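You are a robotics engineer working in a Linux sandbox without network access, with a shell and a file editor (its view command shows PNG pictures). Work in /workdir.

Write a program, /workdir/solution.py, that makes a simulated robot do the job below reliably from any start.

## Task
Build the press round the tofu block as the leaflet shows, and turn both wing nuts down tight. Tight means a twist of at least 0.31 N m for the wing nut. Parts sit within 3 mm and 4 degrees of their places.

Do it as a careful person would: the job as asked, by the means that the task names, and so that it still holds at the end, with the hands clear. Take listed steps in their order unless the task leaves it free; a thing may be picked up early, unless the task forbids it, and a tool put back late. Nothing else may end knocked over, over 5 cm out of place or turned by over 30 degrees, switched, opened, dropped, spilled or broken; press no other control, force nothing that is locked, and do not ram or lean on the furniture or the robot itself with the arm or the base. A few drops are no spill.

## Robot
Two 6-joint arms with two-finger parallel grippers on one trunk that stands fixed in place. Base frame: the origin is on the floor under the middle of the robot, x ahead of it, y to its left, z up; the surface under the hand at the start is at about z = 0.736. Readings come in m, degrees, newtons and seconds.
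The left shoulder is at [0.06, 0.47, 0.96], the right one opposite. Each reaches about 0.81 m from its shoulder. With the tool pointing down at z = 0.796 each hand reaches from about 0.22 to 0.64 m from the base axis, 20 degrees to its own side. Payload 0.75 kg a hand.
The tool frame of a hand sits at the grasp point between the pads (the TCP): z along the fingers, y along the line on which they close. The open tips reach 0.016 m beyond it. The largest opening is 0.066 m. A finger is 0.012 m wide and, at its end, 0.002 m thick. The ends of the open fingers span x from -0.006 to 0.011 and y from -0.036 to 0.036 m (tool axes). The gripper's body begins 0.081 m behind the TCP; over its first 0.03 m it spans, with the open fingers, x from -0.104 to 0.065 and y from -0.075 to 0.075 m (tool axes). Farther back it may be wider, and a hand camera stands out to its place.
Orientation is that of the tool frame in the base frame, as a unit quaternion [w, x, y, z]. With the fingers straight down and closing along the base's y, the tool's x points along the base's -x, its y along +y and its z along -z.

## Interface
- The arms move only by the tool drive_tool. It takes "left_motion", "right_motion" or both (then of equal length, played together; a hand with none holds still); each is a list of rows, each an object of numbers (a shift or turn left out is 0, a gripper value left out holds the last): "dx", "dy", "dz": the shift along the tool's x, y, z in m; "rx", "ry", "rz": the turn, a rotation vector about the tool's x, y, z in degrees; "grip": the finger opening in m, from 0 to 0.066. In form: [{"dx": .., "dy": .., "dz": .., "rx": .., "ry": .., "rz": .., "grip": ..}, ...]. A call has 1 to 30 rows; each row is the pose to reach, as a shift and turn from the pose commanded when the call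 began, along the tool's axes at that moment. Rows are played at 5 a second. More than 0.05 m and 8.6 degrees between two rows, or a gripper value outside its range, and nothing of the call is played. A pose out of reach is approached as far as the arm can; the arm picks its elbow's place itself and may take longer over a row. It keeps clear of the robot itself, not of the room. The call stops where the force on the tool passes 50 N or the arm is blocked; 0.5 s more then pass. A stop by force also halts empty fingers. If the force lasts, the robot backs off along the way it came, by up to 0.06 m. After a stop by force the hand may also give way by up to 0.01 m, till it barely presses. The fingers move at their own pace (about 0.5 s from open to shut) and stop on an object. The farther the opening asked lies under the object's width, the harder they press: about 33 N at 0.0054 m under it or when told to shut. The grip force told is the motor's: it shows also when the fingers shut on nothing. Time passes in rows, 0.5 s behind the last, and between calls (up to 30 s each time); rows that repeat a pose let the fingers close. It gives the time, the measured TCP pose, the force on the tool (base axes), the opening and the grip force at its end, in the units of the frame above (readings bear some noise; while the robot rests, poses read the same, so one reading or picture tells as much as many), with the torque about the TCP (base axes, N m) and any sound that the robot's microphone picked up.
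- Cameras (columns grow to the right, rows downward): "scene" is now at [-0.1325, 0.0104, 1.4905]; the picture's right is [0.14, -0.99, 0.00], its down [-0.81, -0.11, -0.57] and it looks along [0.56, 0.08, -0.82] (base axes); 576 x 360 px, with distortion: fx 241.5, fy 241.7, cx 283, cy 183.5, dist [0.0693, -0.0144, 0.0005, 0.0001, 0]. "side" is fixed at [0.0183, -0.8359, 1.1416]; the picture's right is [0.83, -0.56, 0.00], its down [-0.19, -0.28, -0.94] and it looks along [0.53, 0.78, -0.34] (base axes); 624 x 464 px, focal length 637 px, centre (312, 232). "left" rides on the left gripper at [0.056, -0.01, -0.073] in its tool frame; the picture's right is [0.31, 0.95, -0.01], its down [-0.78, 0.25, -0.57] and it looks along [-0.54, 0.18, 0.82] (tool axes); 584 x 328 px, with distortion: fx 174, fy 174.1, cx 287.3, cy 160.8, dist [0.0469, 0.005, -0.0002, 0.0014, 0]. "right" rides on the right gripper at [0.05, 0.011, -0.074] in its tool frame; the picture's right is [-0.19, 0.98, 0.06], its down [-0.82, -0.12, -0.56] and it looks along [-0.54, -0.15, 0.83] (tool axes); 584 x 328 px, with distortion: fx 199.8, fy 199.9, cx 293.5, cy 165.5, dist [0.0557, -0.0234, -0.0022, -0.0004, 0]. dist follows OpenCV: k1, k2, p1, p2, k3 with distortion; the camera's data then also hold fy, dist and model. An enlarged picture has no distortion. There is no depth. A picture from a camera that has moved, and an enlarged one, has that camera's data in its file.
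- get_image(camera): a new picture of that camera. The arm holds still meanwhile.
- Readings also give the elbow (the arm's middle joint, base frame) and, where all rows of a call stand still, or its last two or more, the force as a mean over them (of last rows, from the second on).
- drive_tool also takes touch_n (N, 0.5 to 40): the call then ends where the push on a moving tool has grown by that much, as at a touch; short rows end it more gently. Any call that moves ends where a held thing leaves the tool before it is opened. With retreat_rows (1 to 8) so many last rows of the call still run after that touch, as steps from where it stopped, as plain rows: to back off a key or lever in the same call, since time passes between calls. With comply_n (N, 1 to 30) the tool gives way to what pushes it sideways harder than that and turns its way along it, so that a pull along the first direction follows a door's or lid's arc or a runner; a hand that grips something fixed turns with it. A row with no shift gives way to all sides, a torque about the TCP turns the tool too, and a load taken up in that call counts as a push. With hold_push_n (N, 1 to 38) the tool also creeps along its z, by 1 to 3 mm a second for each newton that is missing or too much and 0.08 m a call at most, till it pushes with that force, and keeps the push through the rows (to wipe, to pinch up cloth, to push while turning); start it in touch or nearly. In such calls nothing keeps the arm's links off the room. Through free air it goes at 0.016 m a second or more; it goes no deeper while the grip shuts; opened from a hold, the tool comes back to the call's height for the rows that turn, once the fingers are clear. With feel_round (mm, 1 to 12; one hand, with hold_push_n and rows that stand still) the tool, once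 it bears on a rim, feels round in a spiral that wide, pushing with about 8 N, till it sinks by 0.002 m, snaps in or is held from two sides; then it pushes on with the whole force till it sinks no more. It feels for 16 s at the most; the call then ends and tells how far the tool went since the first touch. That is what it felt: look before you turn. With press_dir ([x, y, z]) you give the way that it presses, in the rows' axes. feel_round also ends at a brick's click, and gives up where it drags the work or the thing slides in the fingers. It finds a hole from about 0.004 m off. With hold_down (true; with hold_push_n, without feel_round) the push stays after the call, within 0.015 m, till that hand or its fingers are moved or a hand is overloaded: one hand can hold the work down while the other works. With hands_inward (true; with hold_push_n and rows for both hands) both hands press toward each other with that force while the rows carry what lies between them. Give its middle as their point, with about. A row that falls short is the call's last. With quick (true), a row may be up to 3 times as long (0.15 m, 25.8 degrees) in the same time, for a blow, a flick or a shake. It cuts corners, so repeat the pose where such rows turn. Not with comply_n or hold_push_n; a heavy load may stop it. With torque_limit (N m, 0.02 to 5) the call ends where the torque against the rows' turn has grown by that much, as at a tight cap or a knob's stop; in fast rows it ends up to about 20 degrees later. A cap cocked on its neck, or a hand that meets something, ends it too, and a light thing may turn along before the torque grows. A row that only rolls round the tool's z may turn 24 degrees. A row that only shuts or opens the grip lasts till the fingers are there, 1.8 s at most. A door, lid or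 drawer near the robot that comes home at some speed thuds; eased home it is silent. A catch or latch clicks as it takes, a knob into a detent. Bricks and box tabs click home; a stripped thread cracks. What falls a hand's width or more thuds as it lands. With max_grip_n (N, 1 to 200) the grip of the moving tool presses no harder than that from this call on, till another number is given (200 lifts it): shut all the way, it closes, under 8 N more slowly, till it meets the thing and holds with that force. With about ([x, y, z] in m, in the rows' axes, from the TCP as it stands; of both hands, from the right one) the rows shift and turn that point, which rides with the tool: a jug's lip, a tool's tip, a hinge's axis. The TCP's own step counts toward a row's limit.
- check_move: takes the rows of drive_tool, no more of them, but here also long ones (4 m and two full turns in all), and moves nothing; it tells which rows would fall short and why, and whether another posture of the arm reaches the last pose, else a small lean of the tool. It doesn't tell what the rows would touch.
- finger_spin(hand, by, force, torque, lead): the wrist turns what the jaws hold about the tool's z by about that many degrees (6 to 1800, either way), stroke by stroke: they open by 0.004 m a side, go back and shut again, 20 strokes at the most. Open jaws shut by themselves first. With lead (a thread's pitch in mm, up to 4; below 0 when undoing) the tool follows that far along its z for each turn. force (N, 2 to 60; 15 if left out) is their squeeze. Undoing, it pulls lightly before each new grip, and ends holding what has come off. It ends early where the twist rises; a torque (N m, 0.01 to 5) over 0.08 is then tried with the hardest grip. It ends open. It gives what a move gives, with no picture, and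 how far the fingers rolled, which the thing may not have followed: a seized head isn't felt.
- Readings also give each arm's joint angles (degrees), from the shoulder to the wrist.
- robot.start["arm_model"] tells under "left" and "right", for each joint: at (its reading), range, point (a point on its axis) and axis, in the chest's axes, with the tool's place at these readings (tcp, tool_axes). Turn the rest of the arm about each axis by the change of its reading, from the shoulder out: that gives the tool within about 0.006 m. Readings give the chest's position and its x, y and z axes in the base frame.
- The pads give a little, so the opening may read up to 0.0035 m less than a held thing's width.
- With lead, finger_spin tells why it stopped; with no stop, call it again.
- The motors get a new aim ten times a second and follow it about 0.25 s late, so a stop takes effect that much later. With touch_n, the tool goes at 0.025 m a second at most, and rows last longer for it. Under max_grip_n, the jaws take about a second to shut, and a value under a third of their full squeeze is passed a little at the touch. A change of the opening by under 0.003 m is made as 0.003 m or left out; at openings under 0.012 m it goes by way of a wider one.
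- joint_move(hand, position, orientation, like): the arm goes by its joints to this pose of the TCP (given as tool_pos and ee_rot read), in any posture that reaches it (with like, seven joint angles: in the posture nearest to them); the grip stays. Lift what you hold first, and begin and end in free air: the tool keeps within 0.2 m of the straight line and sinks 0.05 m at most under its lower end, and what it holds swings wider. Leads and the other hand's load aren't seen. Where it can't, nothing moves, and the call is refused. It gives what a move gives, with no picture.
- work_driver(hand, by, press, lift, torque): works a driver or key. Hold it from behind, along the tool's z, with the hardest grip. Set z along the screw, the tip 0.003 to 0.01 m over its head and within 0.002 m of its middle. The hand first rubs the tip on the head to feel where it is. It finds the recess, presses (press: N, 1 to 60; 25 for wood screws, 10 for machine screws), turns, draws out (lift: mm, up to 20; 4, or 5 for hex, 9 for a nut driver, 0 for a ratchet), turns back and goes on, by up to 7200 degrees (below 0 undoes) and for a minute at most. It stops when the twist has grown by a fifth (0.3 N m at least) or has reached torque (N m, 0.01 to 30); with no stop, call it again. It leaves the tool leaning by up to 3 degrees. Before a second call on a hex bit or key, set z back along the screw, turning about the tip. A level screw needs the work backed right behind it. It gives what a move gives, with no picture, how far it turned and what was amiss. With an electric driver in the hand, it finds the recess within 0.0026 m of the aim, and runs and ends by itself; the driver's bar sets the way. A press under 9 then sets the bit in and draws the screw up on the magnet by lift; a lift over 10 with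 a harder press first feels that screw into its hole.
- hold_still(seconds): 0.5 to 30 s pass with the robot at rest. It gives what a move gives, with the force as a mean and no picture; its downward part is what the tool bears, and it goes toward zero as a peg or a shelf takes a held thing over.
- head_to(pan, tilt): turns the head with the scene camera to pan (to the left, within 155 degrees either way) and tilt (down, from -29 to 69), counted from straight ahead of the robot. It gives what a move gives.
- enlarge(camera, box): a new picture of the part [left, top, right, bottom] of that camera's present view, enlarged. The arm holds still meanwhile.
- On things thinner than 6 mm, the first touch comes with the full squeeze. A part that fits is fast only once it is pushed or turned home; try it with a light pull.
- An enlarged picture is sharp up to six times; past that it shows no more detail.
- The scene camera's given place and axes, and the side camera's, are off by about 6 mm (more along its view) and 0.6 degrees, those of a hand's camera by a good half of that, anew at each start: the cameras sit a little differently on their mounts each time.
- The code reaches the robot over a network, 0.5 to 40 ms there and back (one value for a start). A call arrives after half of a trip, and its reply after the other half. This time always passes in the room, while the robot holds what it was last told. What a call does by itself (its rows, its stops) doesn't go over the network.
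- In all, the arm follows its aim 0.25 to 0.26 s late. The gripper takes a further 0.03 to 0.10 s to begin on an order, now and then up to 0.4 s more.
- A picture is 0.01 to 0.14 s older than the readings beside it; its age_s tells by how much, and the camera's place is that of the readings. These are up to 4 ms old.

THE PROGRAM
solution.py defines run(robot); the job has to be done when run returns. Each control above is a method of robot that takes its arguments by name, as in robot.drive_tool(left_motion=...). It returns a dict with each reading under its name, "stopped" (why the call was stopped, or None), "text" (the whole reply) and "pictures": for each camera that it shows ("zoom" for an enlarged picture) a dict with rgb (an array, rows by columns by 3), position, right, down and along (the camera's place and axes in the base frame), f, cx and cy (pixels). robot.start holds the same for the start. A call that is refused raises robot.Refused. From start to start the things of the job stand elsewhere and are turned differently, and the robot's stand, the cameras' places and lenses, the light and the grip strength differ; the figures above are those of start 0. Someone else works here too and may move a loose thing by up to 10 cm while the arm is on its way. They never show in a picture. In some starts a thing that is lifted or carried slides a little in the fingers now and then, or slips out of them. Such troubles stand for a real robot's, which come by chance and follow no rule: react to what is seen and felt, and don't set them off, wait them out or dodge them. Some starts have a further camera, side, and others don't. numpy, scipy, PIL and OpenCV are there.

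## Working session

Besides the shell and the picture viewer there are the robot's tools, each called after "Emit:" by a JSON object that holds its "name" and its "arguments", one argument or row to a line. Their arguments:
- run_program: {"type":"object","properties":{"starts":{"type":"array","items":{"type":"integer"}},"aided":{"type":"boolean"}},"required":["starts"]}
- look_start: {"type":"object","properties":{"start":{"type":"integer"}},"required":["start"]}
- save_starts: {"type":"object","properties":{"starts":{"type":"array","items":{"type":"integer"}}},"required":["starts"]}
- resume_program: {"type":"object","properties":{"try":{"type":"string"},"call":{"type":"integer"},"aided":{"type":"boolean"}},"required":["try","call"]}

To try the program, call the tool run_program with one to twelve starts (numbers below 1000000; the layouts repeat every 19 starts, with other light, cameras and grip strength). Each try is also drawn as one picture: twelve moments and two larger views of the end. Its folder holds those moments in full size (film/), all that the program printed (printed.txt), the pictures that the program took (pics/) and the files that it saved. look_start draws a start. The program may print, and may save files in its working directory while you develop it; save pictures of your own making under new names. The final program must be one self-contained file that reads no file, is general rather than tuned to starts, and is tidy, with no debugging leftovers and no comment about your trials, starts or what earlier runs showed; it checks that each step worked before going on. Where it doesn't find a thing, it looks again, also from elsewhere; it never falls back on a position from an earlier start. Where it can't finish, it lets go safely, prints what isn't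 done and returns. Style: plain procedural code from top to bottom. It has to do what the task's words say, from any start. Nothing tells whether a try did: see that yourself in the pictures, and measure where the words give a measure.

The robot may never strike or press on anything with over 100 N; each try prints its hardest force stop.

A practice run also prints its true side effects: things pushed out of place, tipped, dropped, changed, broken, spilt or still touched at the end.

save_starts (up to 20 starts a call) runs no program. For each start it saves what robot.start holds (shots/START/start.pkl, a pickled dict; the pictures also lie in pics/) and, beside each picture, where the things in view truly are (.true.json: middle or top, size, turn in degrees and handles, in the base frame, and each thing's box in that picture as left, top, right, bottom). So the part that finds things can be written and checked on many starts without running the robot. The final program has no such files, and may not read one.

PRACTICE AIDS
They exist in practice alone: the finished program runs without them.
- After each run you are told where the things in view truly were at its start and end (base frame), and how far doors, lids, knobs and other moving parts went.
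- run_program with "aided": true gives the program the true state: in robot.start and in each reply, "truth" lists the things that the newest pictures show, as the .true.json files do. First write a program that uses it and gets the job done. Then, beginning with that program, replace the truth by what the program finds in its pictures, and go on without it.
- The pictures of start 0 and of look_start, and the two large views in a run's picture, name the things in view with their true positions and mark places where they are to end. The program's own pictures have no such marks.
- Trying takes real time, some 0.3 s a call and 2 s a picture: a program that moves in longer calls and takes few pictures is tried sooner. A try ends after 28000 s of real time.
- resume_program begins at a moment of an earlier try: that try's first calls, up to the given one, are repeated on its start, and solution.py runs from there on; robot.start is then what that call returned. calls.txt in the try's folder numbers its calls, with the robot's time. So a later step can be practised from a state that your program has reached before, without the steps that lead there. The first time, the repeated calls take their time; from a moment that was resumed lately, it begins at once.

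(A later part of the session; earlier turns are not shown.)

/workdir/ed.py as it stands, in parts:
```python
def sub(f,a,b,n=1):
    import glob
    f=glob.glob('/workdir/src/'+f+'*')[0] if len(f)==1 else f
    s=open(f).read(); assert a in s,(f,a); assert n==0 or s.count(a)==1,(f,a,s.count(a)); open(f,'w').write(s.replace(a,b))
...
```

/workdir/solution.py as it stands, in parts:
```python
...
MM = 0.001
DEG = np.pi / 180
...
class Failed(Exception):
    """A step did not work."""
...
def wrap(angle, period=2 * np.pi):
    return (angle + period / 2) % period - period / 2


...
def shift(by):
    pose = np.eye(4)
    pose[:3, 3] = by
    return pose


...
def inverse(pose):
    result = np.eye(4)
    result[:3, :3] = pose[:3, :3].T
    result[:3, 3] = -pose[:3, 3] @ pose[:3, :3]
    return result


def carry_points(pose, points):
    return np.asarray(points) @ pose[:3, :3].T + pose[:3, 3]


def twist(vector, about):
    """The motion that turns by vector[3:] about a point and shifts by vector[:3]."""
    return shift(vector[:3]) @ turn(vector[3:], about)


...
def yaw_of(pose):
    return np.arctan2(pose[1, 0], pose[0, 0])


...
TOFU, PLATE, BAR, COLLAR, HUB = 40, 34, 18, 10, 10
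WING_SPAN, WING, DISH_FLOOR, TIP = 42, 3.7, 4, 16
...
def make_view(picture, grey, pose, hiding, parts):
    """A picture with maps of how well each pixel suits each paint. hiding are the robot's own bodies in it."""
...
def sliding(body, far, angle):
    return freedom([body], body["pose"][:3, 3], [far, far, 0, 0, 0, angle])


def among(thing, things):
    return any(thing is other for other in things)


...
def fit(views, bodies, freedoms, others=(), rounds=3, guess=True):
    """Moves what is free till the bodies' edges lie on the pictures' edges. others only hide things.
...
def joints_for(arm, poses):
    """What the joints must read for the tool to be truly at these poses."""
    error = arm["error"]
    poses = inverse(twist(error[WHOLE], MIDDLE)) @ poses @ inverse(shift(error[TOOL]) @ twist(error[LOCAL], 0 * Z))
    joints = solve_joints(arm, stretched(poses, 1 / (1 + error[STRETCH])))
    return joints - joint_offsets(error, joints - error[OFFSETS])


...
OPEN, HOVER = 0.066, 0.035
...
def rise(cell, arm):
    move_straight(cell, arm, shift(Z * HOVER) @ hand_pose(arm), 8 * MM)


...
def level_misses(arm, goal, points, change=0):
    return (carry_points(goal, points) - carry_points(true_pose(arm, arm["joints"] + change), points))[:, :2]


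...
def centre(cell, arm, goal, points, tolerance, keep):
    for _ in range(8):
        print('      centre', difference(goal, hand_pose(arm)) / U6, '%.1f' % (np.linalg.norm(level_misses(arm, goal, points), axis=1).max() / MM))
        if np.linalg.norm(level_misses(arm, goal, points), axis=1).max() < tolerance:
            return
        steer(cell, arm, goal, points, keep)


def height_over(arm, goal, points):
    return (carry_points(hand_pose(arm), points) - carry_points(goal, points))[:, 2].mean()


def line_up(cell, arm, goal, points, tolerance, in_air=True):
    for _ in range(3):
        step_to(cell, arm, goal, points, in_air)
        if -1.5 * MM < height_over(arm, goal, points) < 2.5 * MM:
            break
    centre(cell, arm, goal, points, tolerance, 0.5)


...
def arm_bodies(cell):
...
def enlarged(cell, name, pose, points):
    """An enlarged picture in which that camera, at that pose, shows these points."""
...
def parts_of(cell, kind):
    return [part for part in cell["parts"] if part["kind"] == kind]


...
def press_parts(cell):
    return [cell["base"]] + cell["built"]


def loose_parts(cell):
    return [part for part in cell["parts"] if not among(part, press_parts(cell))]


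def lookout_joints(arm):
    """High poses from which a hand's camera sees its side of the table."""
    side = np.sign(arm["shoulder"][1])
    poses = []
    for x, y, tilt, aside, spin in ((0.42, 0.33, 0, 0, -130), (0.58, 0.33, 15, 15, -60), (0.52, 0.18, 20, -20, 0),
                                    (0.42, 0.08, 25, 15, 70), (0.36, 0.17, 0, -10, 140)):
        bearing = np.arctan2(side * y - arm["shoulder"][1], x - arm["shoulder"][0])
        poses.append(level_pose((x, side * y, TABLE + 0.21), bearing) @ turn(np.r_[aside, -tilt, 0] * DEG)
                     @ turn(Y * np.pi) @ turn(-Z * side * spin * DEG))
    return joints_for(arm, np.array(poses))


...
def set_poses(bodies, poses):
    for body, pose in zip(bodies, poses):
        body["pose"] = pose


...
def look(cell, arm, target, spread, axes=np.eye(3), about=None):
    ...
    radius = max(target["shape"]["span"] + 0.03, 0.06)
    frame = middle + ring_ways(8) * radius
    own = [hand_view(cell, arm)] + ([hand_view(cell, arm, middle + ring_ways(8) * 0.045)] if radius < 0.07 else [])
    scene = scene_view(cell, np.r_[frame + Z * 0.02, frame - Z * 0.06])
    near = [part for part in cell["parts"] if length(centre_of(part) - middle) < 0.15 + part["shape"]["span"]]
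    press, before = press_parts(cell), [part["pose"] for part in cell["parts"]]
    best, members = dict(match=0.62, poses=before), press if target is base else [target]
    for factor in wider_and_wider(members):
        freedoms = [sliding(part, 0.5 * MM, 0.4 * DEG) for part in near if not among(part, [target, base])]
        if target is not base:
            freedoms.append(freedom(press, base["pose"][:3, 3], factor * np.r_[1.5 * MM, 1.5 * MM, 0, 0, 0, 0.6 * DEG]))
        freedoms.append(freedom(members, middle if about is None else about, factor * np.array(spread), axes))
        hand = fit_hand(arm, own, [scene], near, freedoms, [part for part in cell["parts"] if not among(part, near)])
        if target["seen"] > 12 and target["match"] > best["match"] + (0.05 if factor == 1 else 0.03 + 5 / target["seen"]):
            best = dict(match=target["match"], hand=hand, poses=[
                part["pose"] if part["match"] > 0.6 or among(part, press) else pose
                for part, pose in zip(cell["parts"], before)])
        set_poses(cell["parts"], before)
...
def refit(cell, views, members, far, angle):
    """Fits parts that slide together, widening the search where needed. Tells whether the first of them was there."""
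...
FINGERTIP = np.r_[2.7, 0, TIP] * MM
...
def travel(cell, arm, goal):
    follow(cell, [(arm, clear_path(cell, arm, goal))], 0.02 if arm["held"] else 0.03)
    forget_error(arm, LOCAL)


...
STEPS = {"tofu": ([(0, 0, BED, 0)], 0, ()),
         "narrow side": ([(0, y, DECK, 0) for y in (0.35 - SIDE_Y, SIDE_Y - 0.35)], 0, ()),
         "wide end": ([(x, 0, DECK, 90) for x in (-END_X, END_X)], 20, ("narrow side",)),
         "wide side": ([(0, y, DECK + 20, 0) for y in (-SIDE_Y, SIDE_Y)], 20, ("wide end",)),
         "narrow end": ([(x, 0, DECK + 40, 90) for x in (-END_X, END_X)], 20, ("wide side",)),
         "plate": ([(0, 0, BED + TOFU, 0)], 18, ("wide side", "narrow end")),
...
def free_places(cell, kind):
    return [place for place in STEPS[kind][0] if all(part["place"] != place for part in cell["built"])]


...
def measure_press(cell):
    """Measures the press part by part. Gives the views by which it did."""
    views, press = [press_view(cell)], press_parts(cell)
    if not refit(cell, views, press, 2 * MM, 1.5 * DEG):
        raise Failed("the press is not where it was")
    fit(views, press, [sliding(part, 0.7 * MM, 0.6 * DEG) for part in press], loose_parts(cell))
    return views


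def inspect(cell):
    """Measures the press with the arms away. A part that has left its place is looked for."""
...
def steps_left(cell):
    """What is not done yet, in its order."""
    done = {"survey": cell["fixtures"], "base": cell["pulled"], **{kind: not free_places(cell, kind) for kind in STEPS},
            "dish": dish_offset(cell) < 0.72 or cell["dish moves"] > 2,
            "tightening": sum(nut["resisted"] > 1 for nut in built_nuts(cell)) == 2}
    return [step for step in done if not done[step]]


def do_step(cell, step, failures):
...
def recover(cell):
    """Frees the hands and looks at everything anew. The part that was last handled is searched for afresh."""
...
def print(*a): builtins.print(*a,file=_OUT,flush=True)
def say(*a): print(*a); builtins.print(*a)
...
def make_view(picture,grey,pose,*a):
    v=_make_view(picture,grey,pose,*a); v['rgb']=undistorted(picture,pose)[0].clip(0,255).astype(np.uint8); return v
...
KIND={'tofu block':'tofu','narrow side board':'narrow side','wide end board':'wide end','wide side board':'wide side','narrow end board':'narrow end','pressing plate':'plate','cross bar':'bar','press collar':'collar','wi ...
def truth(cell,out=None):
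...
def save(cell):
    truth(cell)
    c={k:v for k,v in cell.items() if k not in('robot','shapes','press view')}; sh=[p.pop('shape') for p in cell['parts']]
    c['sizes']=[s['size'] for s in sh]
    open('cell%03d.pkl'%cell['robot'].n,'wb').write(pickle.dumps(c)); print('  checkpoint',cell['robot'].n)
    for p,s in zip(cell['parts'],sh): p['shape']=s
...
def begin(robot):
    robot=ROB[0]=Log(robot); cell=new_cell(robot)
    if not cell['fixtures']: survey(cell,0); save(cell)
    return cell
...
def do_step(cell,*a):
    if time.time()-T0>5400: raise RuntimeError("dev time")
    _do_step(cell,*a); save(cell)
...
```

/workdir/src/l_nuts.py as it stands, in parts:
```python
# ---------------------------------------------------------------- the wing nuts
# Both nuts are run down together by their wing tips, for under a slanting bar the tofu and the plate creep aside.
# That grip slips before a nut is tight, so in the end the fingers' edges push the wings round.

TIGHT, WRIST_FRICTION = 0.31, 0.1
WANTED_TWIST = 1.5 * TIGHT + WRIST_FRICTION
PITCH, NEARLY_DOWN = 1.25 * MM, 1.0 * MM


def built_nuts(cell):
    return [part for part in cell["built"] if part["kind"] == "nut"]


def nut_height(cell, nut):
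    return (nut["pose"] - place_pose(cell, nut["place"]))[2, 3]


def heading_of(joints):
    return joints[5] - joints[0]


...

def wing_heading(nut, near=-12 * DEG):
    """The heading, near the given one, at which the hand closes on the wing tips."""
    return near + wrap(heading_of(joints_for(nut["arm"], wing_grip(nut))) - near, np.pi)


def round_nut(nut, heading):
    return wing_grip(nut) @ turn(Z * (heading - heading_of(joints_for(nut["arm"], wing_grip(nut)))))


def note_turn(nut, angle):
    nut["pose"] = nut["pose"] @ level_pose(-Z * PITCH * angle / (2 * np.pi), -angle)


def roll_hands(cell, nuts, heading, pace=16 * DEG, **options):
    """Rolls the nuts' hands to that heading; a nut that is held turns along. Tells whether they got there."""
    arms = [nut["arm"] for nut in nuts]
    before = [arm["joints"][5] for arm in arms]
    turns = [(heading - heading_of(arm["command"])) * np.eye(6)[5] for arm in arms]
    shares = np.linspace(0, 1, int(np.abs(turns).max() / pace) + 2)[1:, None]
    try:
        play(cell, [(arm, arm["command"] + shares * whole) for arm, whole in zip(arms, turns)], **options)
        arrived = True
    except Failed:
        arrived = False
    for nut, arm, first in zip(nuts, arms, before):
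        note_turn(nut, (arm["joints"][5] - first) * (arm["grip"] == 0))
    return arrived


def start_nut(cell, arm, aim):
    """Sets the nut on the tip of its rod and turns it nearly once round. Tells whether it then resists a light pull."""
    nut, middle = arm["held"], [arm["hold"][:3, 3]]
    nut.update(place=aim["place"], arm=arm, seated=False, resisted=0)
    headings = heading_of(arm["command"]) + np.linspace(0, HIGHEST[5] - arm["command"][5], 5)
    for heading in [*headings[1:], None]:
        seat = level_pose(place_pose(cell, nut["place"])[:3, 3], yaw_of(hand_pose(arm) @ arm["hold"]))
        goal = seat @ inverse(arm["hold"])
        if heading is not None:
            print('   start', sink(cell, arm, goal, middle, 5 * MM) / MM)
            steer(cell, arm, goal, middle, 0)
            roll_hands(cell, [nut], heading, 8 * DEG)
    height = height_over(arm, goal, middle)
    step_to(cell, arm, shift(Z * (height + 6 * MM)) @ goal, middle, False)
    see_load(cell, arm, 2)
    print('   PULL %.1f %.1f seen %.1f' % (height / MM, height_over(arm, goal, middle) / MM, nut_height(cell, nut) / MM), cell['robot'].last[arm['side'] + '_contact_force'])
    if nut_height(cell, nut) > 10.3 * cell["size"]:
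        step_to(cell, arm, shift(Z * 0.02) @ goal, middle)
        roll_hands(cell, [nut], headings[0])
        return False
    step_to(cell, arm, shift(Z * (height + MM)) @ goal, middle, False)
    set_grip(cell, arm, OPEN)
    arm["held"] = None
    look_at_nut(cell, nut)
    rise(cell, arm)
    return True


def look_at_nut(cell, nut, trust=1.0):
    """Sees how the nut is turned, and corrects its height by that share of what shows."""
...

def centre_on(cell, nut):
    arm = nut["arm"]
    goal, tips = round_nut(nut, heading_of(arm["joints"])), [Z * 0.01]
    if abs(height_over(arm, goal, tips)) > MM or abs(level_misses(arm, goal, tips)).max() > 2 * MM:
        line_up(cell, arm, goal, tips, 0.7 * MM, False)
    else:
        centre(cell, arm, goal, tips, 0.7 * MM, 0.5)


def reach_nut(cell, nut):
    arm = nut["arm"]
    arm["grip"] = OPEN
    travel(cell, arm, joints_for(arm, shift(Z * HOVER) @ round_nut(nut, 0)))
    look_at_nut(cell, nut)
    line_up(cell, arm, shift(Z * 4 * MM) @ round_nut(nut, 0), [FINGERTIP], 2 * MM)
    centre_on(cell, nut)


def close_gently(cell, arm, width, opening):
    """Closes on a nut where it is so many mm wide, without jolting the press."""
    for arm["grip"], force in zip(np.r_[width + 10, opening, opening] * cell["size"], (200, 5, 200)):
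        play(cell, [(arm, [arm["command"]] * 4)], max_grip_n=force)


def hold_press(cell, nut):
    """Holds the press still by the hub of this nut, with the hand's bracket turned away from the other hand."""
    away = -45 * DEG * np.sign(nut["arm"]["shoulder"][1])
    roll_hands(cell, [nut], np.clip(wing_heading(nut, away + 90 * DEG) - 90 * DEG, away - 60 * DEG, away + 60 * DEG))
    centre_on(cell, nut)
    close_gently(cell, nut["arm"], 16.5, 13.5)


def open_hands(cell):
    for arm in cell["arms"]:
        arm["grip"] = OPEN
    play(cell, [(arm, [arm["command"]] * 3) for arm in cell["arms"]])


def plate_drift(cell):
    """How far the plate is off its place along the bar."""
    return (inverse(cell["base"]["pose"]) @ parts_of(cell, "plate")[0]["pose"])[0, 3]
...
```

```bash
cd /workdir && export PYTHONPATH=$PYTHONPATH:/workdir && rm -rf /tmp/src_032 && cp -r src /tmp/src_032 && cat ed.py && cat > /tmp/e.py <<'E'
from ed import *
s=open('src/l_nuts.py').read()
head=s[:s.index('def built_nuts')]
s=s.replace(head,'''
# ---------------------------------------------------------------- the wing nuts
# Both nuts are run down together, for under a slanting bar the tofu and the plate creep aside. While the nuts run free,
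# the fingers' edges push the wings round, which hardly stirs the press. Near their seats they are held by the wing
# tips, a grip that slips before it does harm. In the end the edges push them tight, slowly.

TIGHT, WRIST_FRICTION = 0.31, 0.1
WANTED_TWIST = 1.5 * TIGHT + WRIST_FRICTION
PITCH, NEARLY_DOWN = 1.25 * MM, 1.6 * MM
EDGE_LEAD = 40 * DEG
# The openings in mm through which the fingers close on a nut: quickly, gently, firmly.
BY_EDGES, BY_TIPS, BY_HUB = (24, 24, 24), (WING_SPAN + 10, 0, 0), (26.5, 13.5, 13.5)


''')
s=s[:s.index('def centre_on')]+'''def centre_on(cell, nut):
    arm = nut["arm"]
    goal, tips = round_nut(nut, heading_of(arm["joints"])), [Z * 0.01]
    if abs(height_over(arm, goal, tips)) > 1.3 * MM or abs(level_misses(arm, goal, tips)).max() > 2.5 * MM:
        line_up(cell, arm, goal, tips, 1.1 * MM, False)
    else:
        centre(cell, arm, goal, tips, 1.1 * MM, 0.5)


def reach_nut(cell, nut):
    arm = nut["arm"]
    arm["grip"] = OPEN
    travel(cell, arm, joints_for(arm, shift(Z * HOVER) @ round_nut(nut, 0)))
    look_at_nut(cell, nut)
    line_up(cell, arm, shift(Z * 4 * MM) @ round_nut(nut, 0), [FINGERTIP], 2 * MM)
    centre_on(cell, nut)


def set_fingers(cell, nuts, openings, force=200):
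    for nut, opening in zip(nuts, openings):
        nut["arm"]["grip"] = opening
    play(cell, [(nut["arm"], [nut["arm"]["command"]] * (4 if force < 10 else 1)) for nut in nuts], max_grip_n=force)


def take_nuts(cell, nuts, grips):
    """Closes the hands round both nuts without jolting the press. A grip is a heading and the openings."""
    roll_hands(cell, nuts, [heading for heading, _ in grips])
    for nut in nuts:
        centre_on(cell, nut)
    for openings, force in zip(np.transpose([openings for _, openings in grips]), (200, 5, 200)):
        set_fingers(cell, nuts, openings * cell["size"], force)


def release_nuts(cell, nuts):
    """Opens the hands and measures the press. Both cameras look from the same side, so that they err alike."""
    set_fingers(cell, nuts, [OPEN, OPEN])
    roll_hands(cell, nuts, [0, 0])
    measure_press(cell)
    for nut in nuts:
        look_at_nut(cell, nut, 0.4)


def holding_heading(nut):
    """The heading at which a hand holds the press still by this nut, with its bracket turned from the other hand."""
    away = -45 * DEG * np.sign(nut["arm"]["shoulder"][1])
    return np.clip(wing_heading(nut, away + 90 * DEG) - 90 * DEG, away - 60 * DEG, away + 60 * DEG)


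def plate_drift(cell):
    """How far the plate is off its place along the bar."""
    return (inverse(cell["base"]["pose"]) @ parts_of(cell, "plate")[0]["pose"])[0, 3]


def lag(cell, nut, drift):
    """How far a nut is behind. The plate creeps toward the lower nut, so the one that it has drifted from is to lead."""
    return nut_height(cell, nut) - np.sign(nut["place"][0]) * np.clip(0.1 * drift, -0.35 * MM, 0.35 * MM)


def roll_to_seat(cell, nuts, heading, pace, limit):
    stopped = not roll_hands(cell, nuts, [heading, heading], pace, torque_limit=limit)
    for nut in nuts:
        nut["seated"] = stopped


def twirl(cell, nuts, level):
    """Pushes the first nut round by up to half a turn, and the other with it if it is level and turned alike."""
    touches = [wing_heading(nut, EDGE_LEAD) - EDGE_LEAD for nut in nuts]
    both = level and np.ptp(touches) < 30 * DEG
    print('  STROKE t%.0f' % cell['robot'].last['time'], *['%.2f%s' % (nut_height(cell, n) / MM, '*' * bool(both or n is nuts[0])) for n in built_nuts(cell)], 'twirl', np.array(touches) / DEG)
    take_nuts(cell, nuts, [(touches[0] - 22 * DEG, BY_EDGES),
                           (touches[1] - 22 * DEG if both else holding_heading(nuts[1]), BY_EDGES)])
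    roll_to_seat(cell, nuts[:1 + both], 108 * DEG, 12 * DEG, 0.3)
    for nut, touch in zip(nuts[:1 + both], touches):
        note_turn(nut, heading_of(nut["arm"]["joints"]) - touch)
    release_nuts(cell, nuts)


def turn_down(cell, nuts, level):
    """Turns the first nut by up to half a turn or till it seats. The other hand does the same, or holds the press."""
    headings = [wing_heading(nut, -12 * DEG) for nut in nuts]
    both = level and np.ptp(headings) < 30 * DEG and not nuts[1]["seated"]
    print('  STROKE t%.0f' % cell['robot'].last['time'], *['%.2f%s' % (nut_height(cell, n) / MM, '*' * bool(both or n is nuts[0])) for n in built_nuts(cell)], np.array(headings) / DEG)
    take_nuts(cell, nuts, [(headings[0], BY_TIPS), (headings[1], BY_TIPS) if both else (holding_heading(nuts[1]), BY_HUB)])
    if any(abs(nut["arm"]["opening"] - WING_SPAN * cell["size"]) > 5 * MM for nut in nuts[:1 + both]):
        raise Failed("the fingers missed a nut's wings")
    roll_to_seat(cell, nuts[:1 + both], 90 * DEG, 5 * DEG, 0.16)
    release_nuts(cell, nuts)


def push_wings(cell, nut, last):
    """Rolls on in small steps, beyond that heading only while the nut resists. Tells whether the twist was reached."""
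    arm = nut["arm"]
    log = []
    for _ in range(90):
        resists = -arm["twist"] > 1.5 * WRIST_FRICTION
        if -arm["twist"] > WANTED_TWIST or heading_of(arm["command"]) > last and not resists:
            break
        roll_hands(cell, [nut], [heading_of(arm["command"]) + (0.5 if resists else 1) * DEG])
        log.append('%.1f:%.2f' % ((heading_of(arm["joints"]) - last) / DEG + 12, -arm["twist"]))
    print('   WIND', arm['side'], 't%.0f' % cell['robot'].last['time'], *log)
    return -arm["twist"] > WANTED_TWIST


def push_tight(cell, nuts):
    """Pushes the wings of the first nut round, and counts how often in a row it has resisted the wanted twist."""
    (nut, other), base = nuts, cell["base"]
    arm, before = nut["arm"], inverse(base["pose"]) @ nut["pose"]
    touch = wing_heading(nut, 20 * DEG - arm["joints"][0]) - EDGE_LEAD
    take_nuts(cell, nuts, [(touch - 7 * DEG, BY_EDGES), (holding_heading(other), BY_HUB)])
    nut["seated"] = push_wings(cell, nut, touch + 12 * DEG)
    note_turn(nut, heading_of(arm["joints"]) - touch)
    roll_hands(cell, [nut], [heading_of(arm["command"]) - 5 * DEG])
    release_nuts(cell, nuts)
    if abs(wrap(yaw_of(inverse(base["pose"] @ before) @ nut["pose"]), np.pi)) > 7 * DEG:
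        nut["resisted"], other["resisted"] = 0, min(other["resisted"], 1)
    nut["resisted"] = nut["resisted"] + 1 if nut["seated"] else 0
    print('   PUSHED', arm['side'], '%.0f' % (yaw_of(inverse(base["pose"] @ before) @ nut["pose"]) / -DEG), nut['resisted'])


def tighten_nuts(cell):
    """Runs the nuts down and tightens them in turn, till each has resisted twice without moving on."""
    inspect(cell)
    nuts, drifts = built_nuts(cell), [plate_drift(cell)] * 2
    for nut in nuts:
        reach_nut(cell, nut)
    while min(nut["resisted"] for nut in nuts) < 2:
        if len(drifts) > 45:
            raise Failed("the nuts don't get tight")
        foreseen = drifts[-1] + 3 * (drifts[-1] - drifts[-2])
        nuts.sort(key=lambda nut: (nut["resisted"], -lag(cell, nut, foreseen)))
        level = np.ptp([lag(cell, nut, foreseen) for nut in nuts]) < 0.3 * PITCH
        if nuts[0]["seated"]:
            push_tight(cell, nuts)
        elif nuts[1]["seated"] or np.mean([nut_height(cell, nut) for nut in nuts]) < NEARLY_DOWN:
            turn_down(cell, nuts, level)
        else:
            twirl(cell, nuts, level)
        drifts.append(plate_drift(cell))
        print('  PLATE t%.0f' % cell['robot'].last['time'], *['%s %.2f/%d %.2f %.2f' % (p['kind'], p['match'], p['seen'], *(inverse(cell["base"]["pose"]) @ p['pose'])[:2, 3] / MM) for p in parts_of(cell, 'plate') + parts_of(cell, 'bar')])
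    for nut in nuts:
        rise(cell, nut["arm"])
    inspect(cell)

'''
open('src/l_nuts.py','w').write(s)
sub('l','def wing_heading(nut, near=-12 * DEG):','def wing_heading(nut, near):')
sub('l','''def roll_hands(cell, nuts, heading, pace=16 * DEG, **options):
    """Rolls the nuts' hands to that heading;''','''def roll_hands(cell, nuts, headings, pace=19 * DEG, **options):
    """Rolls the nuts' hands to these headings;''')
sub('l','np.eye(6)[5] for arm in arms]','np.eye(6)[5] for arm, heading in zip(arms, headings)]')
sub('l','roll_hands(cell, [nut], heading, 8 * DEG)','roll_hands(cell, [nut], [heading], 8 * DEG)')
sub('l','roll_hands(cell, [nut], headings[0])','roll_hands(cell, [nut], headings[:1])')
sub('g','''def lookout_joints(arm):''','''def covered(cell, part):
    """Whether this is the tofu under the plate, of which too little shows to measure it."""
    return part["kind"] == "tofu" and not free_places(cell, "plate")


def lookout_joints(arm):''')
sub('g','''        freedoms = [sliding(part, 0.5 * MM, 0.4 * DEG) for part in near if not among(part, [target, base])]''','''        freedoms = [sliding(part, 0.5 * MM, 0.4 * DEG) for part in near
                    if not (among(part, [target, base]) or covered(cell, part))]''')
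sub('k','''    fit(views, press, [sliding(part, 0.7 * MM, 0.6 * DEG) for part in press], loose_parts(cell))''','''    freedoms = [sliding(part, 0.7 * MM, 0.6 * DEG) for part in press if not covered(cell, part)]
    fit(views, press, freedoms, loose_parts(cell))''')
E
python /tmp/e.py && cat > x2.py <<'E'
T0=time.time(); PICS=[]; _play=play
def snap(cell,tag):
    pose=cell["scene"]["pose"]
    PICS.append((tag,cell['robot'].last['time'],enlarged(cell,"scene",pose,carry_points(cell["base"]["pose"],1.1*cell["base"]["shape"]["corners"])),[dict(a) for a in cell['arms']],[p['pose'] for p in cell['parts']]))
def spy(cell,tracks,**k):
    try: _play(cell,tracks,**k)
    finally:
        nuts=built_nuts(cell)
        if not any(n['seated'] for n in nuts) and np.mean([nut_height(cell,n) for n in nuts])<1.3*MM and (k or len(tracks)==2):
            snap(cell,'roll' if 'torque_limit' in k else 'back' if not k else 'open' if tracks[0][0]['grip']==OPEN else 'close')
def run(robot):
    import traceback
    global straighten,play,covered
    for k in ('narrow side','wide end','wide side','narrow end'): del STEPS[k]
    STEPS['plate']=(STEPS['plate'][0],0,()); straighten=inspect; covered=lambda c,p:False
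    for k in ('narrow side board','wide end board','wide side board','narrow end board'): del KIND[k]
    try:
        cell=begin(robot); bad=0
        while steps_left(cell)[0] not in('dish','tightening'):
            try: do_step(cell,steps_left(cell)[0],0); save(cell)
            except Failed as e:
                print('Trouble',e); bad+=1; recover(cell)
                if bad>3: raise
        play=spy; tighten_nuts(cell); truth(cell,say)
    except Exception as e: print(traceback.format_exc()); say('EXC',repr(e)[:200])
    for tag,t,pic,arms,poses in PICS:
        set_poses(cell['parts'],poses); v=[make_view(pic,cell['scene']['grey'],cell['scene']['pose'],arm_bodies(dict(arms=arms)),cell['parts'])]; press=press_parts(cell)
        refit(cell,v,press,2*MM,1.5*DEG)
        for i in range(2): fit(v,press[:4],[sliding(p,0.7*MM,0.6*DEG) for p in press[:4]],press[4:])
        print('M',tag,'%.1f'%t,*['%.2f %.2f'%(*((inverse(press[0]['pose'])@p['pose'])[:2,3]/MM),) for p in press[1:4]],*['%.2f'%a['twist'] for a in arms])
    say('real %.0f'%(time.time()-T0))
E
python build.py x2.py && python lint.py solution.py
```

```text
def sub(f,a,b,n=1):
    import glob
    f=glob.glob('/workdir/src/'+f+'*')[0] if len(f)==1 else f
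    s=open(f).read(); assert a in s,(f,a); assert n==0 or s.count(a)==1,(f,a,s.count(a)); open(f,'w').write(s.replace(a,b))
def func(f,name,new):
    import glob,re
    f=glob.glob('/workdir/src/'+f+'*')[0] if len(f)==1 else f
    s=open(f).read(); m=re.search(r'^def %s\(.*?\n(?=\n\n|\n?\Z)'%name,s,re.S|re.M); assert m,(f,name)
    open(f,'w').write(s[:m.start()]+new.strip('\n')+'\n'+s[m.end():] if new else s[:m.start()]+s[m.end()+2:])
UNDEFINED STATE in new_cell
unused local run {'i', 'covered', 'straighten', 'play'}
shadows run {'play', 'covered', 'straighten'}
```

Emit:
{"name": "run_program", "arguments": {
  "starts": [58,83,77,98,99,100,102,103],
  "aided": true
}}

```text
start 58: the program ran to its end; ended at 1652 s after 1185 calls; force stops 0; side effects: none; picture: runs/033_start58/film.png
truly, at the start (base frame, m): press base middle [0.482, -0.063, 0.823], turned -101.0 degrees; tofu block middle [0.67, -0.082, 0.774], turned 102.0 degrees; narrow side board middle [0.451, 0.187, 0.759], turned -87.0 degrees; narrow side board middle [0.527, 0.252, 0.759], turned -100.0 degrees; wide end board middle [0.526, -0.24, 0.77], turned 2.0 degrees; wide end board middle [0.466, -0.296, 0.77], turned -13.0 degrees; wide side board middle [0.583, 0.189, 0.77], turned -97.0 degrees; wide side board middle [0.638, 0.149, 0.77], turned -90.0 degrees; narrow end board middle [0.516, -0.34, 0.759], turned 10.0 degrees; narrow end board middle [0.614, -0.387, 0.759], turned -6.0 degrees; pressing plate middle [0.646, -0.292, 0.766], turned -105.0 degrees; cross bar middle [0.721, 0.155, 0.758], turned -95.0 degrees; press collar middle [0.642, 0.281, 0.753], turned -95.0 degrees; press collar middle [0.728, 0.327, 0.753], turned -49.0 degrees;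 wing nut middle [0.702, -0.362, 0.759], turned -64.0 degrees; wing nut middle [0.614, -0.439, 0.759], turned -96.0 degrees
truly, at the end (base frame, m): press base middle [0.337, -0.05, 0.823], turned -96.0 degrees; tofu block middle [0.338, -0.048, 0.798], turned 84.0 degrees; narrow side board middle [0.451, 0.187, 0.759], turned -87.0 degrees; narrow side board middle [0.527, 0.252, 0.759], turned -100.0 degrees; wide end board middle [0.526, -0.24, 0.77], turned 2.0 degrees; wide end board middle [0.466, -0.296, 0.77], turned -13.0 degrees; wide side board middle [0.583, 0.189, 0.77], turned -97.0 degrees; wide side board middle [0.638, 0.149, 0.77], turned -90.0 degrees; narrow end board middle [0.516, -0.34, 0.759], turned 10.0 degrees; narrow end board middle [0.614, -0.387, 0.759], turned -6.0 degrees; pressing plate middle [0.338, -0.049, 0.838], turned -96.0 degrees; cross bar middle [0.337, -0.051, 0.866], turned -95.0 degrees; press collar middle [0.327, -0.161, 0.881], turned -45.0 degrees; press collar middle [0.348, 0.06, 0.881], turned -56.0 degrees; wing nut middle [0.348, 0.061, 0.897], turned -95.0 degrees; wing nut middle [0.326, -0.16, 0.897], turned 177.0 degrees
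   TRUE yaw -96.0 t 2.2 p 1.4 b 1.0 c 1.7 c 0.8 n 0.8 n 0.7
real 1861

start 83: the program ran to its end; ended at 1417 s after 976 calls; force stops 0; side effects: none; picture: runs/033_start83/film.png
truly, at the start (base frame, m): press base middle [0.473, -0.073, 0.821], turned -100.0 degrees; tofu block middle [0.612, -0.112, 0.774], turned 95.0 degrees; narrow side board middle [0.437, 0.186, 0.76], turned -99.0 degrees; narrow side board middle [0.495, 0.2, 0.76], turned -97.0 degrees; wide end board middle [0.421, -0.241, 0.77], turned 6.0 degrees; wide end board middle [0.402, -0.306, 0.77], turned 1.0 degrees; wide side board middle [0.592, 0.159, 0.77], turned -87.0 degrees; wide side board middle [0.641, 0.218, 0.77], turned -103.0 degrees; narrow end board middle [0.526, -0.349, 0.76], turned -6.0 degrees; narrow end board middle [0.473, -0.385, 0.76], turned -18.0 degrees; pressing plate middle [0.634, -0.302, 0.767], turned -76.0 degrees; cross bar middle [0.701, 0.199, 0.759], turned -99.0 degrees; press collar middle [0.472, 0.353, 0.755], turned -101.0 degrees; press collar middle [0.57, 0.356, 0.755], turned -139.0 degrees; wing nut middle [0.587, -0.478, 0.76], turned -12.0 degrees; wing nut middle [0.644, -0.466, 0.76], turned -103.0 degrees
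truly, at the end (base frame, m): press base middle [0.352, -0.018, 0.821], turned -95.0 degrees; tofu block middle [0.352, -0.019, 0.797], turned 85.0 degrees; narrow side board middle [0.437, 0.191, 0.76], turned -99.0 degrees; narrow side board middle [0.495, 0.2, 0.76], turned -97.0 degrees; wide end board middle [0.421, -0.241, 0.77], turned 6.0 degrees; wide end board middle [0.402, -0.306, 0.77], turned 1.0 degrees; wide side board middle [0.592, 0.159, 0.77], turned -87.0 degrees; wide side board middle [0.615, 0.217, 0.77], turned -82.0 degrees; narrow end board middle [0.526, -0.349, 0.76], turned -6.0 degrees; narrow end board middle [0.473, -0.385, 0.76], turned -18.0 degrees; pressing plate middle [0.351, -0.021, 0.835], turned 85.0 degrees; cross bar middle [0.353, -0.019, 0.862], turned -96.0 degrees; press collar middle [0.362, 0.087, 0.876], turned -109.0 degrees; press collar middle [0.342, -0.125, 0.876], turned -119.0 degrees; wing nut middle [0.342, -0.124, 0.892], turned -2.0 degrees; wing nut middle [0.362, 0.088, 0.892], turned -86.0 degrees
   TRUE yaw -95.0 t 1.0 p !(3.1 -0.7 0.5 0) b 1.4 c 1.6 c 1.0 n 0.8 n 0.8
real 1631

start 77: the program ran to its end; ended at 1346 s after 1060 calls; force stops 0; side effects: none; picture: runs/033_start77/film.png
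truly, at the start (base frame, m): press base middle [0.482, -0.063, 0.823], turned -101.0 degrees; tofu block middle [0.67, -0.082, 0.774], turned 102.0 degrees; narrow side board middle [0.451, 0.187, 0.759], turned -87.0 degrees; narrow side board middle [0.527, 0.252, 0.759], turned -100.0 degrees; wide end board middle [0.526, -0.24, 0.77], turned 2.0 degrees; wide end board middle [0.466, -0.296, 0.77], turned -13.0 degrees; wide side board middle [0.583, 0.189, 0.77], turned -97.0 degrees; wide side board middle [0.638, 0.149, 0.77], turned -90.0 degrees; narrow end board middle [0.516, -0.34, 0.759], turned 10.0 degrees; narrow end board middle [0.614, -0.387, 0.759], turned -6.0 degrees; pressing plate middle [0.646, -0.292, 0.766], turned -105.0 degrees; cross bar middle [0.721, 0.155, 0.758], turned -95.0 degrees; press collar middle [0.642, 0.281, 0.753], turned -95.0 degrees; press collar middle [0.728, 0.327, 0.753], turned -49.0 degrees; wing nut middle [0.702, -0.362, 0.759], turned -64.0 degrees; wing nut middle [0.614, -0.439, 0.759], turned -96.0 degrees
truly, at the end (base frame, m): press base middle [0.338, -0.035, 0.823], turned -94.0 degrees; tofu block middle [0.338, -0.033, 0.798], turned 86.0 degrees; narrow side board middle [0.451, 0.187, 0.759], turned -87.0 degrees; narrow side board middle [0.527, 0.252, 0.759], turned -100.0 degrees; wide end board middle [0.526, -0.24, 0.77], turned 2.0 degrees; wide end board middle [0.466, -0.296, 0.77], turned -13.0 degrees; wide side board middle [0.583, 0.189, 0.77], turned -97.0 degrees; wide side board middle [0.638, 0.149, 0.77], turned -90.0 degrees; narrow end board middle [0.516, -0.34, 0.759], turned 10.0 degrees; narrow end board middle [0.614, -0.387, 0.759], turned -6.0 degrees; pressing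 plate middle [0.338, -0.035, 0.838], turned -94.0 degrees; cross bar middle [0.337, -0.034, 0.866], turned -94.0 degrees; press collar middle [0.33, -0.145, 0.881], turned -33.0 degrees; press collar middle [0.346, 0.075, 0.881], turned -35.0 degrees; wing nut middle [0.346, 0.076, 0.897], turned -84.0 degrees; wing nut middle [0.33, -0.146, 0.897], turned 100.0 degrees
   TRUE yaw -94.0 t 2.0 p 0.4 b 1.4 c 1.4 c 1.4 n 0.6 n 0.6
real 1667

start 98: the program ran to its end; ended at 1364 s after 1041 calls; force stops 0; side effects: none; picture: runs/033_start98/film.png
truly, at the start (base frame, m): press base middle [0.497, 0.027, 0.818], turned -94.0 degrees; tofu block middle [0.661, 0.044, 0.772], turned -98.0 degrees; narrow side board middle [0.38, 0.29, 0.758], turned -133.0 degrees; narrow side board middle [0.496, 0.26, 0.758], turned -65.0 degrees; wide end board middle [0.472, -0.18, 0.768], turned 16.0 degrees; wide end board middle [0.542, -0.22, 0.768], turned 3.0 degrees; wide side board middle [0.551, 0.288, 0.768], turned -78.0 degrees; wide side board middle [0.599, 0.251, 0.768], turned -86.0 degrees; narrow end board middle [0.521, -0.27, 0.758], turned 18.0 degrees; narrow end board middle [0.445, -0.324, 0.758], turned -7.0 degrees; pressing plate middle [0.708, -0.196, 0.765], turned -101.0 degrees; cross bar middle [0.687, 0.328, 0.757], turned -98.0 degrees; press collar middle [0.531, 0.491, 0.753], turned -78.0 degrees; press collar middle [0.447, 0.453, 0.753], turned -108.0 degrees; wing nut middle [0.562, -0.353, 0.758], turned -30.0 degrees; wing nut middle [0.69, -0.345, 0.758], turned -39.0 degrees
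truly, at the end (base frame, m): press base middle [0.356, -0.035, 0.818], turned -94.0 degrees; tofu block middle [0.356, -0.035, 0.795], turned -94.0 degrees; narrow side board middle [0.38, 0.29, 0.758], turned -133.0 degrees; narrow side board middle [0.496, 0.26, 0.758], turned -65.0 degrees; wide end board middle [0.472, -0.18, 0.768], turned 16.0 degrees; wide end board middle [0.542, -0.22, 0.768], turned 3.0 degrees; wide side board middle [0.551, 0.288, 0.768], turned -78.0 degrees; wide side board middle [0.599, 0.251, 0.768], turned -86.0 degrees; narrow end board middle [0.521, -0.27, 0.758], turned 18.0 degrees; narrow end board middle [0.445, -0.324, 0.758], turned -7.0 degrees; pressing plate middle [0.356, -0.037, 0.833], turned -94.0 degrees; cross bar middle [0.356, -0.037, 0.859], turned -94.0 degrees; press collar middle [0.364, 0.069, 0.874], turned -18.0 degrees; press collar middle [0.349, -0.142, 0.874], turned 127.0 degrees; wing nut middle [0.349, -0.141, 0.889], turned 180.0 degrees; wing nut middle [0.364, 0.07, 0.889], turned 100.0 degrees
   TRUE yaw -94.0 t 0.7 p 2.2 b 2.1 c 1.7 c 1.9 n 0.8 n 1.0
real 1609

start 99: the program ran to its end; ended at 1247 s after 930 calls; force stops 0; side effects: none; picture: runs/033_start99/film.png
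truly, at the start (base frame, m): press base middle [0.491, -0.061, 0.813], turned -93.0 degrees; tofu block middle [0.642, -0.031, 0.765], turned 88.0 degrees; narrow side board middle [0.466, 0.24, 0.751], turned -112.0 degrees; narrow side board middle [0.513, 0.21, 0.751], turned -95.0 degrees; wide end board middle [0.564, -0.236, 0.761], turned 4.0 degrees; wide end board middle [0.568, -0.28, 0.761], turned 6.0 degrees; wide side board middle [0.568, 0.262, 0.761], turned -84.0 degrees; wide side board middle [0.631, 0.193, 0.761], turned -78.0 degrees; narrow end board middle [0.552, -0.323, 0.751], turned -2.0 degrees; narrow end board middle [0.489, -0.383, 0.751], turned -48.0 degrees; pressing plate middle [0.737, -0.262, 0.758], turned -89.0 degrees; cross bar middle [0.687, 0.246, 0.75], turned -89.0 degrees; press collar middle [0.643, 0.395, 0.745], turned -65.0 degrees; press collar middle [0.485, 0.42, 0.745], turned -80.0 degrees; wing nut middle [0.57, -0.411, 0.751], turned -38.0 degrees; wing nut middle [0.671, -0.285, 0.751], turned -39.0 degrees
truly, at the end (base frame, m): press base middle [0.346, -0.021, 0.813], turned -93.0 degrees; tofu block middle [0.345, -0.022, 0.789], turned 87.0 degrees; narrow side board middle [0.466, 0.24, 0.751], turned -112.0 degrees; narrow side board middle [0.513, 0.21, 0.751], turned -95.0 degrees; wide end board middle [0.564, -0.236, 0.761], turned 4.0 degrees; wide end board middle [0.568, -0.28, 0.761], turned 6.0 degrees; wide side board middle [0.568, 0.262, 0.761], turned -84.0 degrees; wide side board middle [0.631, 0.193, 0.761], turned -78.0 degrees; narrow end board middle [0.552, -0.323, 0.751], turned -2.0 degrees; narrow end board middle [0.489, -0.383, 0.751], turned -48.0 degrees; pressing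 plate middle [0.347, -0.019, 0.828], turned -93.0 degrees; cross bar middle [0.346, -0.021, 0.855], turned 87.0 degrees; press collar middle [0.341, -0.129, 0.87], turned -61.0 degrees; press collar middle [0.352, 0.088, 0.87], turned -148.0 degrees; wing nut middle [0.341, -0.13, 0.885], turned 88.0 degrees; wing nut middle [0.351, 0.087, 0.885], turned -1.0 degrees
   TRUE yaw -93.0 t 1.5 p 2.3 b 0.5 c 1.0 c 0.8 n 0.8 n 0.9
real 1426

start 100: the program ran to its end; ended at 1762 s after 1214 calls; force stops 0; side effects: none; picture: runs/033_start100/film.png
truly, at the start (base frame, m): press base middle [0.457, -0.027, 0.807], turned -102.0 degrees; tofu block middle [0.629, -0.054, 0.761], turned 79.0 degrees; narrow side board middle [0.449, 0.251, 0.748], turned -90.0 degrees; narrow side board middle [0.5, 0.235, 0.748], turned -97.0 degrees; wide end board middle [0.418, -0.238, 0.758], turned 8.0 degrees; wide end board middle [0.562, -0.21, 0.758], turned 35.0 degrees; wide side board middle [0.564, 0.235, 0.758], turned -93.0 degrees; wide side board middle [0.617, 0.264, 0.758], turned -96.0 degrees; narrow end board middle [0.62, -0.274, 0.748], turned 52.0 degrees; narrow end board middle [0.435, -0.309, 0.748], turned -41.0 degrees; pressing plate middle [0.719, -0.206, 0.755], turned -66.0 degrees; cross bar middle [0.676, 0.197, 0.747], turned -92.0 degrees; press collar middle [0.629, 0.376, 0.742], turned -103.0 degrees; press collar middle [0.526, 0.378, 0.742], turned -56.0 degrees; wing nut middle [0.55, -0.43, 0.748], turned -32.0 degrees; wing nut middle [0.763, -0.367, 0.748], turned -60.0 degrees
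truly, at the end (base frame, m): press base middle [0.351, -0.02, 0.807], turned -97.0 degrees; tofu block middle [0.352, -0.021, 0.784], turned 83.0 degrees; narrow side board middle [0.449, 0.251, 0.748], turned -90.0 degrees; narrow side board middle [0.5, 0.235, 0.748], turned -97.0 degrees; wide end board middle [0.418, -0.238, 0.758], turned 8.0 degrees; wide end board middle [0.562, -0.21, 0.758], turned 35.0 degrees; wide side board middle [0.564, 0.235, 0.758], turned -93.0 degrees; wide side board middle [0.617, 0.264, 0.758], turned -96.0 degrees; narrow end board middle [0.603, -0.286, 0.748], turned 64.0 degrees; narrow end board middle [0.435, -0.309, 0.748], turned -41.0 degrees; pressing plate middle [0.352, -0.019, 0.821], turned -97.0 degrees; cross bar middle [0.35, -0.019, 0.848], turned -97.0 degrees; press collar middle [0.338, -0.123, 0.862], turned -112.0 degrees; press collar middle [0.364, 0.083, 0.862], turned -49.0 degrees; wing nut middle [0.338, -0.124, 0.877], turned 125.0 degrees; wing nut middle [0.365, 0.083, 0.877], turned -2.0 degrees
   TRUE yaw -97.0 t 1.6 p 1.4 b 1.4 c 0.8 c 0.8 n 0.9 n 1.5
real 1915

start 102: the program ran to its end; ended at 1318 s after 1015 calls; force stops 0; side effects: none; picture: runs/033_start102/film.png
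truly, at the start (base frame, m): press base middle [0.473, -0.073, 0.821], turned -100.0 degrees; tofu block middle [0.612, -0.112, 0.774], turned 95.0 degrees; narrow side board middle [0.437, 0.186, 0.76], turned -99.0 degrees; narrow side board middle [0.495, 0.2, 0.76], turned -97.0 degrees; wide end board middle [0.421, -0.241, 0.77], turned 6.0 degrees; wide end board middle [0.402, -0.306, 0.77], turned 1.0 degrees; wide side board middle [0.592, 0.159, 0.77], turned -87.0 degrees; wide side board middle [0.641, 0.218, 0.77], turned -103.0 degrees; narrow end board middle [0.526, -0.349, 0.76], turned -6.0 degrees; narrow end board middle [0.473, -0.385, 0.76], turned -18.0 degrees; pressing plate middle [0.634, -0.302, 0.767], turned -76.0 degrees; cross bar middle [0.701, 0.199, 0.759], turned -99.0 degrees; press collar middle [0.472, 0.353, 0.755], turned -101.0 degrees; press collar middle [0.57, 0.356, 0.755], turned -139.0 degrees; wing nut middle [0.587, -0.478, 0.76], turned -12.0 degrees; wing nut middle [0.644, -0.466, 0.76], turned -103.0 degrees
truly, at the end (base frame, m): press base middle [0.351, -0.006, 0.821], turned -93.0 degrees; tofu block middle [0.35, -0.006, 0.797], turned 87.0 degrees; narrow side board middle [0.439, 0.204, 0.76], turned -100.0 degrees; narrow side board middle [0.495, 0.2, 0.76], turned -97.0 degrees; wide end board middle [0.421, -0.241, 0.77], turned 6.0 degrees; wide end board middle [0.402, -0.306, 0.77], turned 1.0 degrees; wide side board middle [0.592, 0.159, 0.77], turned -87.0 degrees; wide side board middle [0.634, 0.218, 0.77], turned -97.0 degrees; narrow end board middle [0.526, -0.349, 0.76], turned -6.0 degrees; narrow end board middle [0.473, -0.385, 0.76], turned -18.0 degrees; pressing plate middle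 [0.352, -0.006, 0.835], turned 87.0 degrees; cross bar middle [0.35, -0.005, 0.862], turned -94.0 degrees; press collar middle [0.344, -0.112, 0.876], turned -81.0 degrees; press collar middle [0.356, 0.101, 0.876], turned -139.0 degrees; wing nut middle [0.345, -0.112, 0.892], turned 90.0 degrees; wing nut middle [0.356, 0.1, 0.892], turned -2.0 degrees
   TRUE yaw -93.0 t 1.0 p 1.2 b 1.5 c 1.6 c 0.8 n 1.0 n 1.1
real 1631

start 103: the program ran to its end; ended at 1290 s after 947 calls; force stops 0; side effects: none; picture: runs/033_start103/film.png
truly, at the start (base frame, m): press base middle [0.545, -0.009, 0.8], turned -105.0 degrees; tofu block middle [0.671, -0.09, 0.755], turned -92.0 degrees; narrow side board middle [0.426, 0.132, 0.741], turned -86.0 degrees; narrow side board middle [0.527, 0.234, 0.741], turned -97.0 degrees; wide end board middle [0.505, -0.188, 0.751], turned 21.0 degrees; wide end board middle [0.496, -0.27, 0.751], turned 41.0 degrees; wide side board middle [0.581, 0.231, 0.751], turned -101.0 degrees; wide side board middle [0.636, 0.224, 0.751], turned -90.0 degrees; narrow end board middle [0.509, -0.355, 0.741], turned -15.0 degrees; narrow end board middle [0.551, -0.439, 0.741], turned -6.0 degrees; pressing plate middle [0.676, -0.277, 0.748], turned -48.0 degrees; cross bar middle [0.702, 0.211, 0.74], turned -84.0 degrees; press collar middle [0.571, 0.357, 0.736], turned -44.0 degrees; press collar middle [0.524, 0.392, 0.736], turned -72.0 degrees; wing nut middle [0.727, -0.431, 0.741], turned -76.0 degrees; wing nut middle [0.655, -0.441, 0.741], turned -82.0 degrees
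truly, at the end (base frame, m): press base middle [0.352, -0.025, 0.8], turned -95.0 degrees; tofu block middle [0.35, -0.024, 0.777], turned -95.0 degrees; narrow side board middle [0.42, 0.231, 0.741], turned -84.0 degrees; narrow side board middle [0.527, 0.234, 0.741], turned -97.0 degrees; wide end board middle [0.505, -0.188, 0.751], turned 21.0 degrees; wide end board middle [0.496, -0.27, 0.751], turned 41.0 degrees; wide side board middle [0.581, 0.231, 0.751], turned -101.0 degrees; wide side board middle [0.636, 0.224, 0.751], turned -90.0 degrees; narrow end board middle [0.509, -0.355, 0.741], turned -15.0 degrees; narrow end board middle [0.551, -0.439, 0.741], turned -6.0 degrees; pressing plate middle [0.351, -0.024, 0.814], turned 86.0 degrees; cross bar middle [0.352, -0.026, 0.84], turned -95.0 degrees; press collar middle [0.361, 0.078, 0.854], turned -45.0 degrees; press collar middle [0.343, -0.128, 0.854], turned 164.0 degrees; wing nut middle [0.361, 0.078, 0.869], turned 90.0 degrees; wing nut middle [0.343, -0.128, 0.869], turned -163.0 degrees
   TRUE yaw -95.0 t 2.2 p 1.4 b 1.0 c 0.6 c 0.6 n 0.6 n 0.6
real 1534
```

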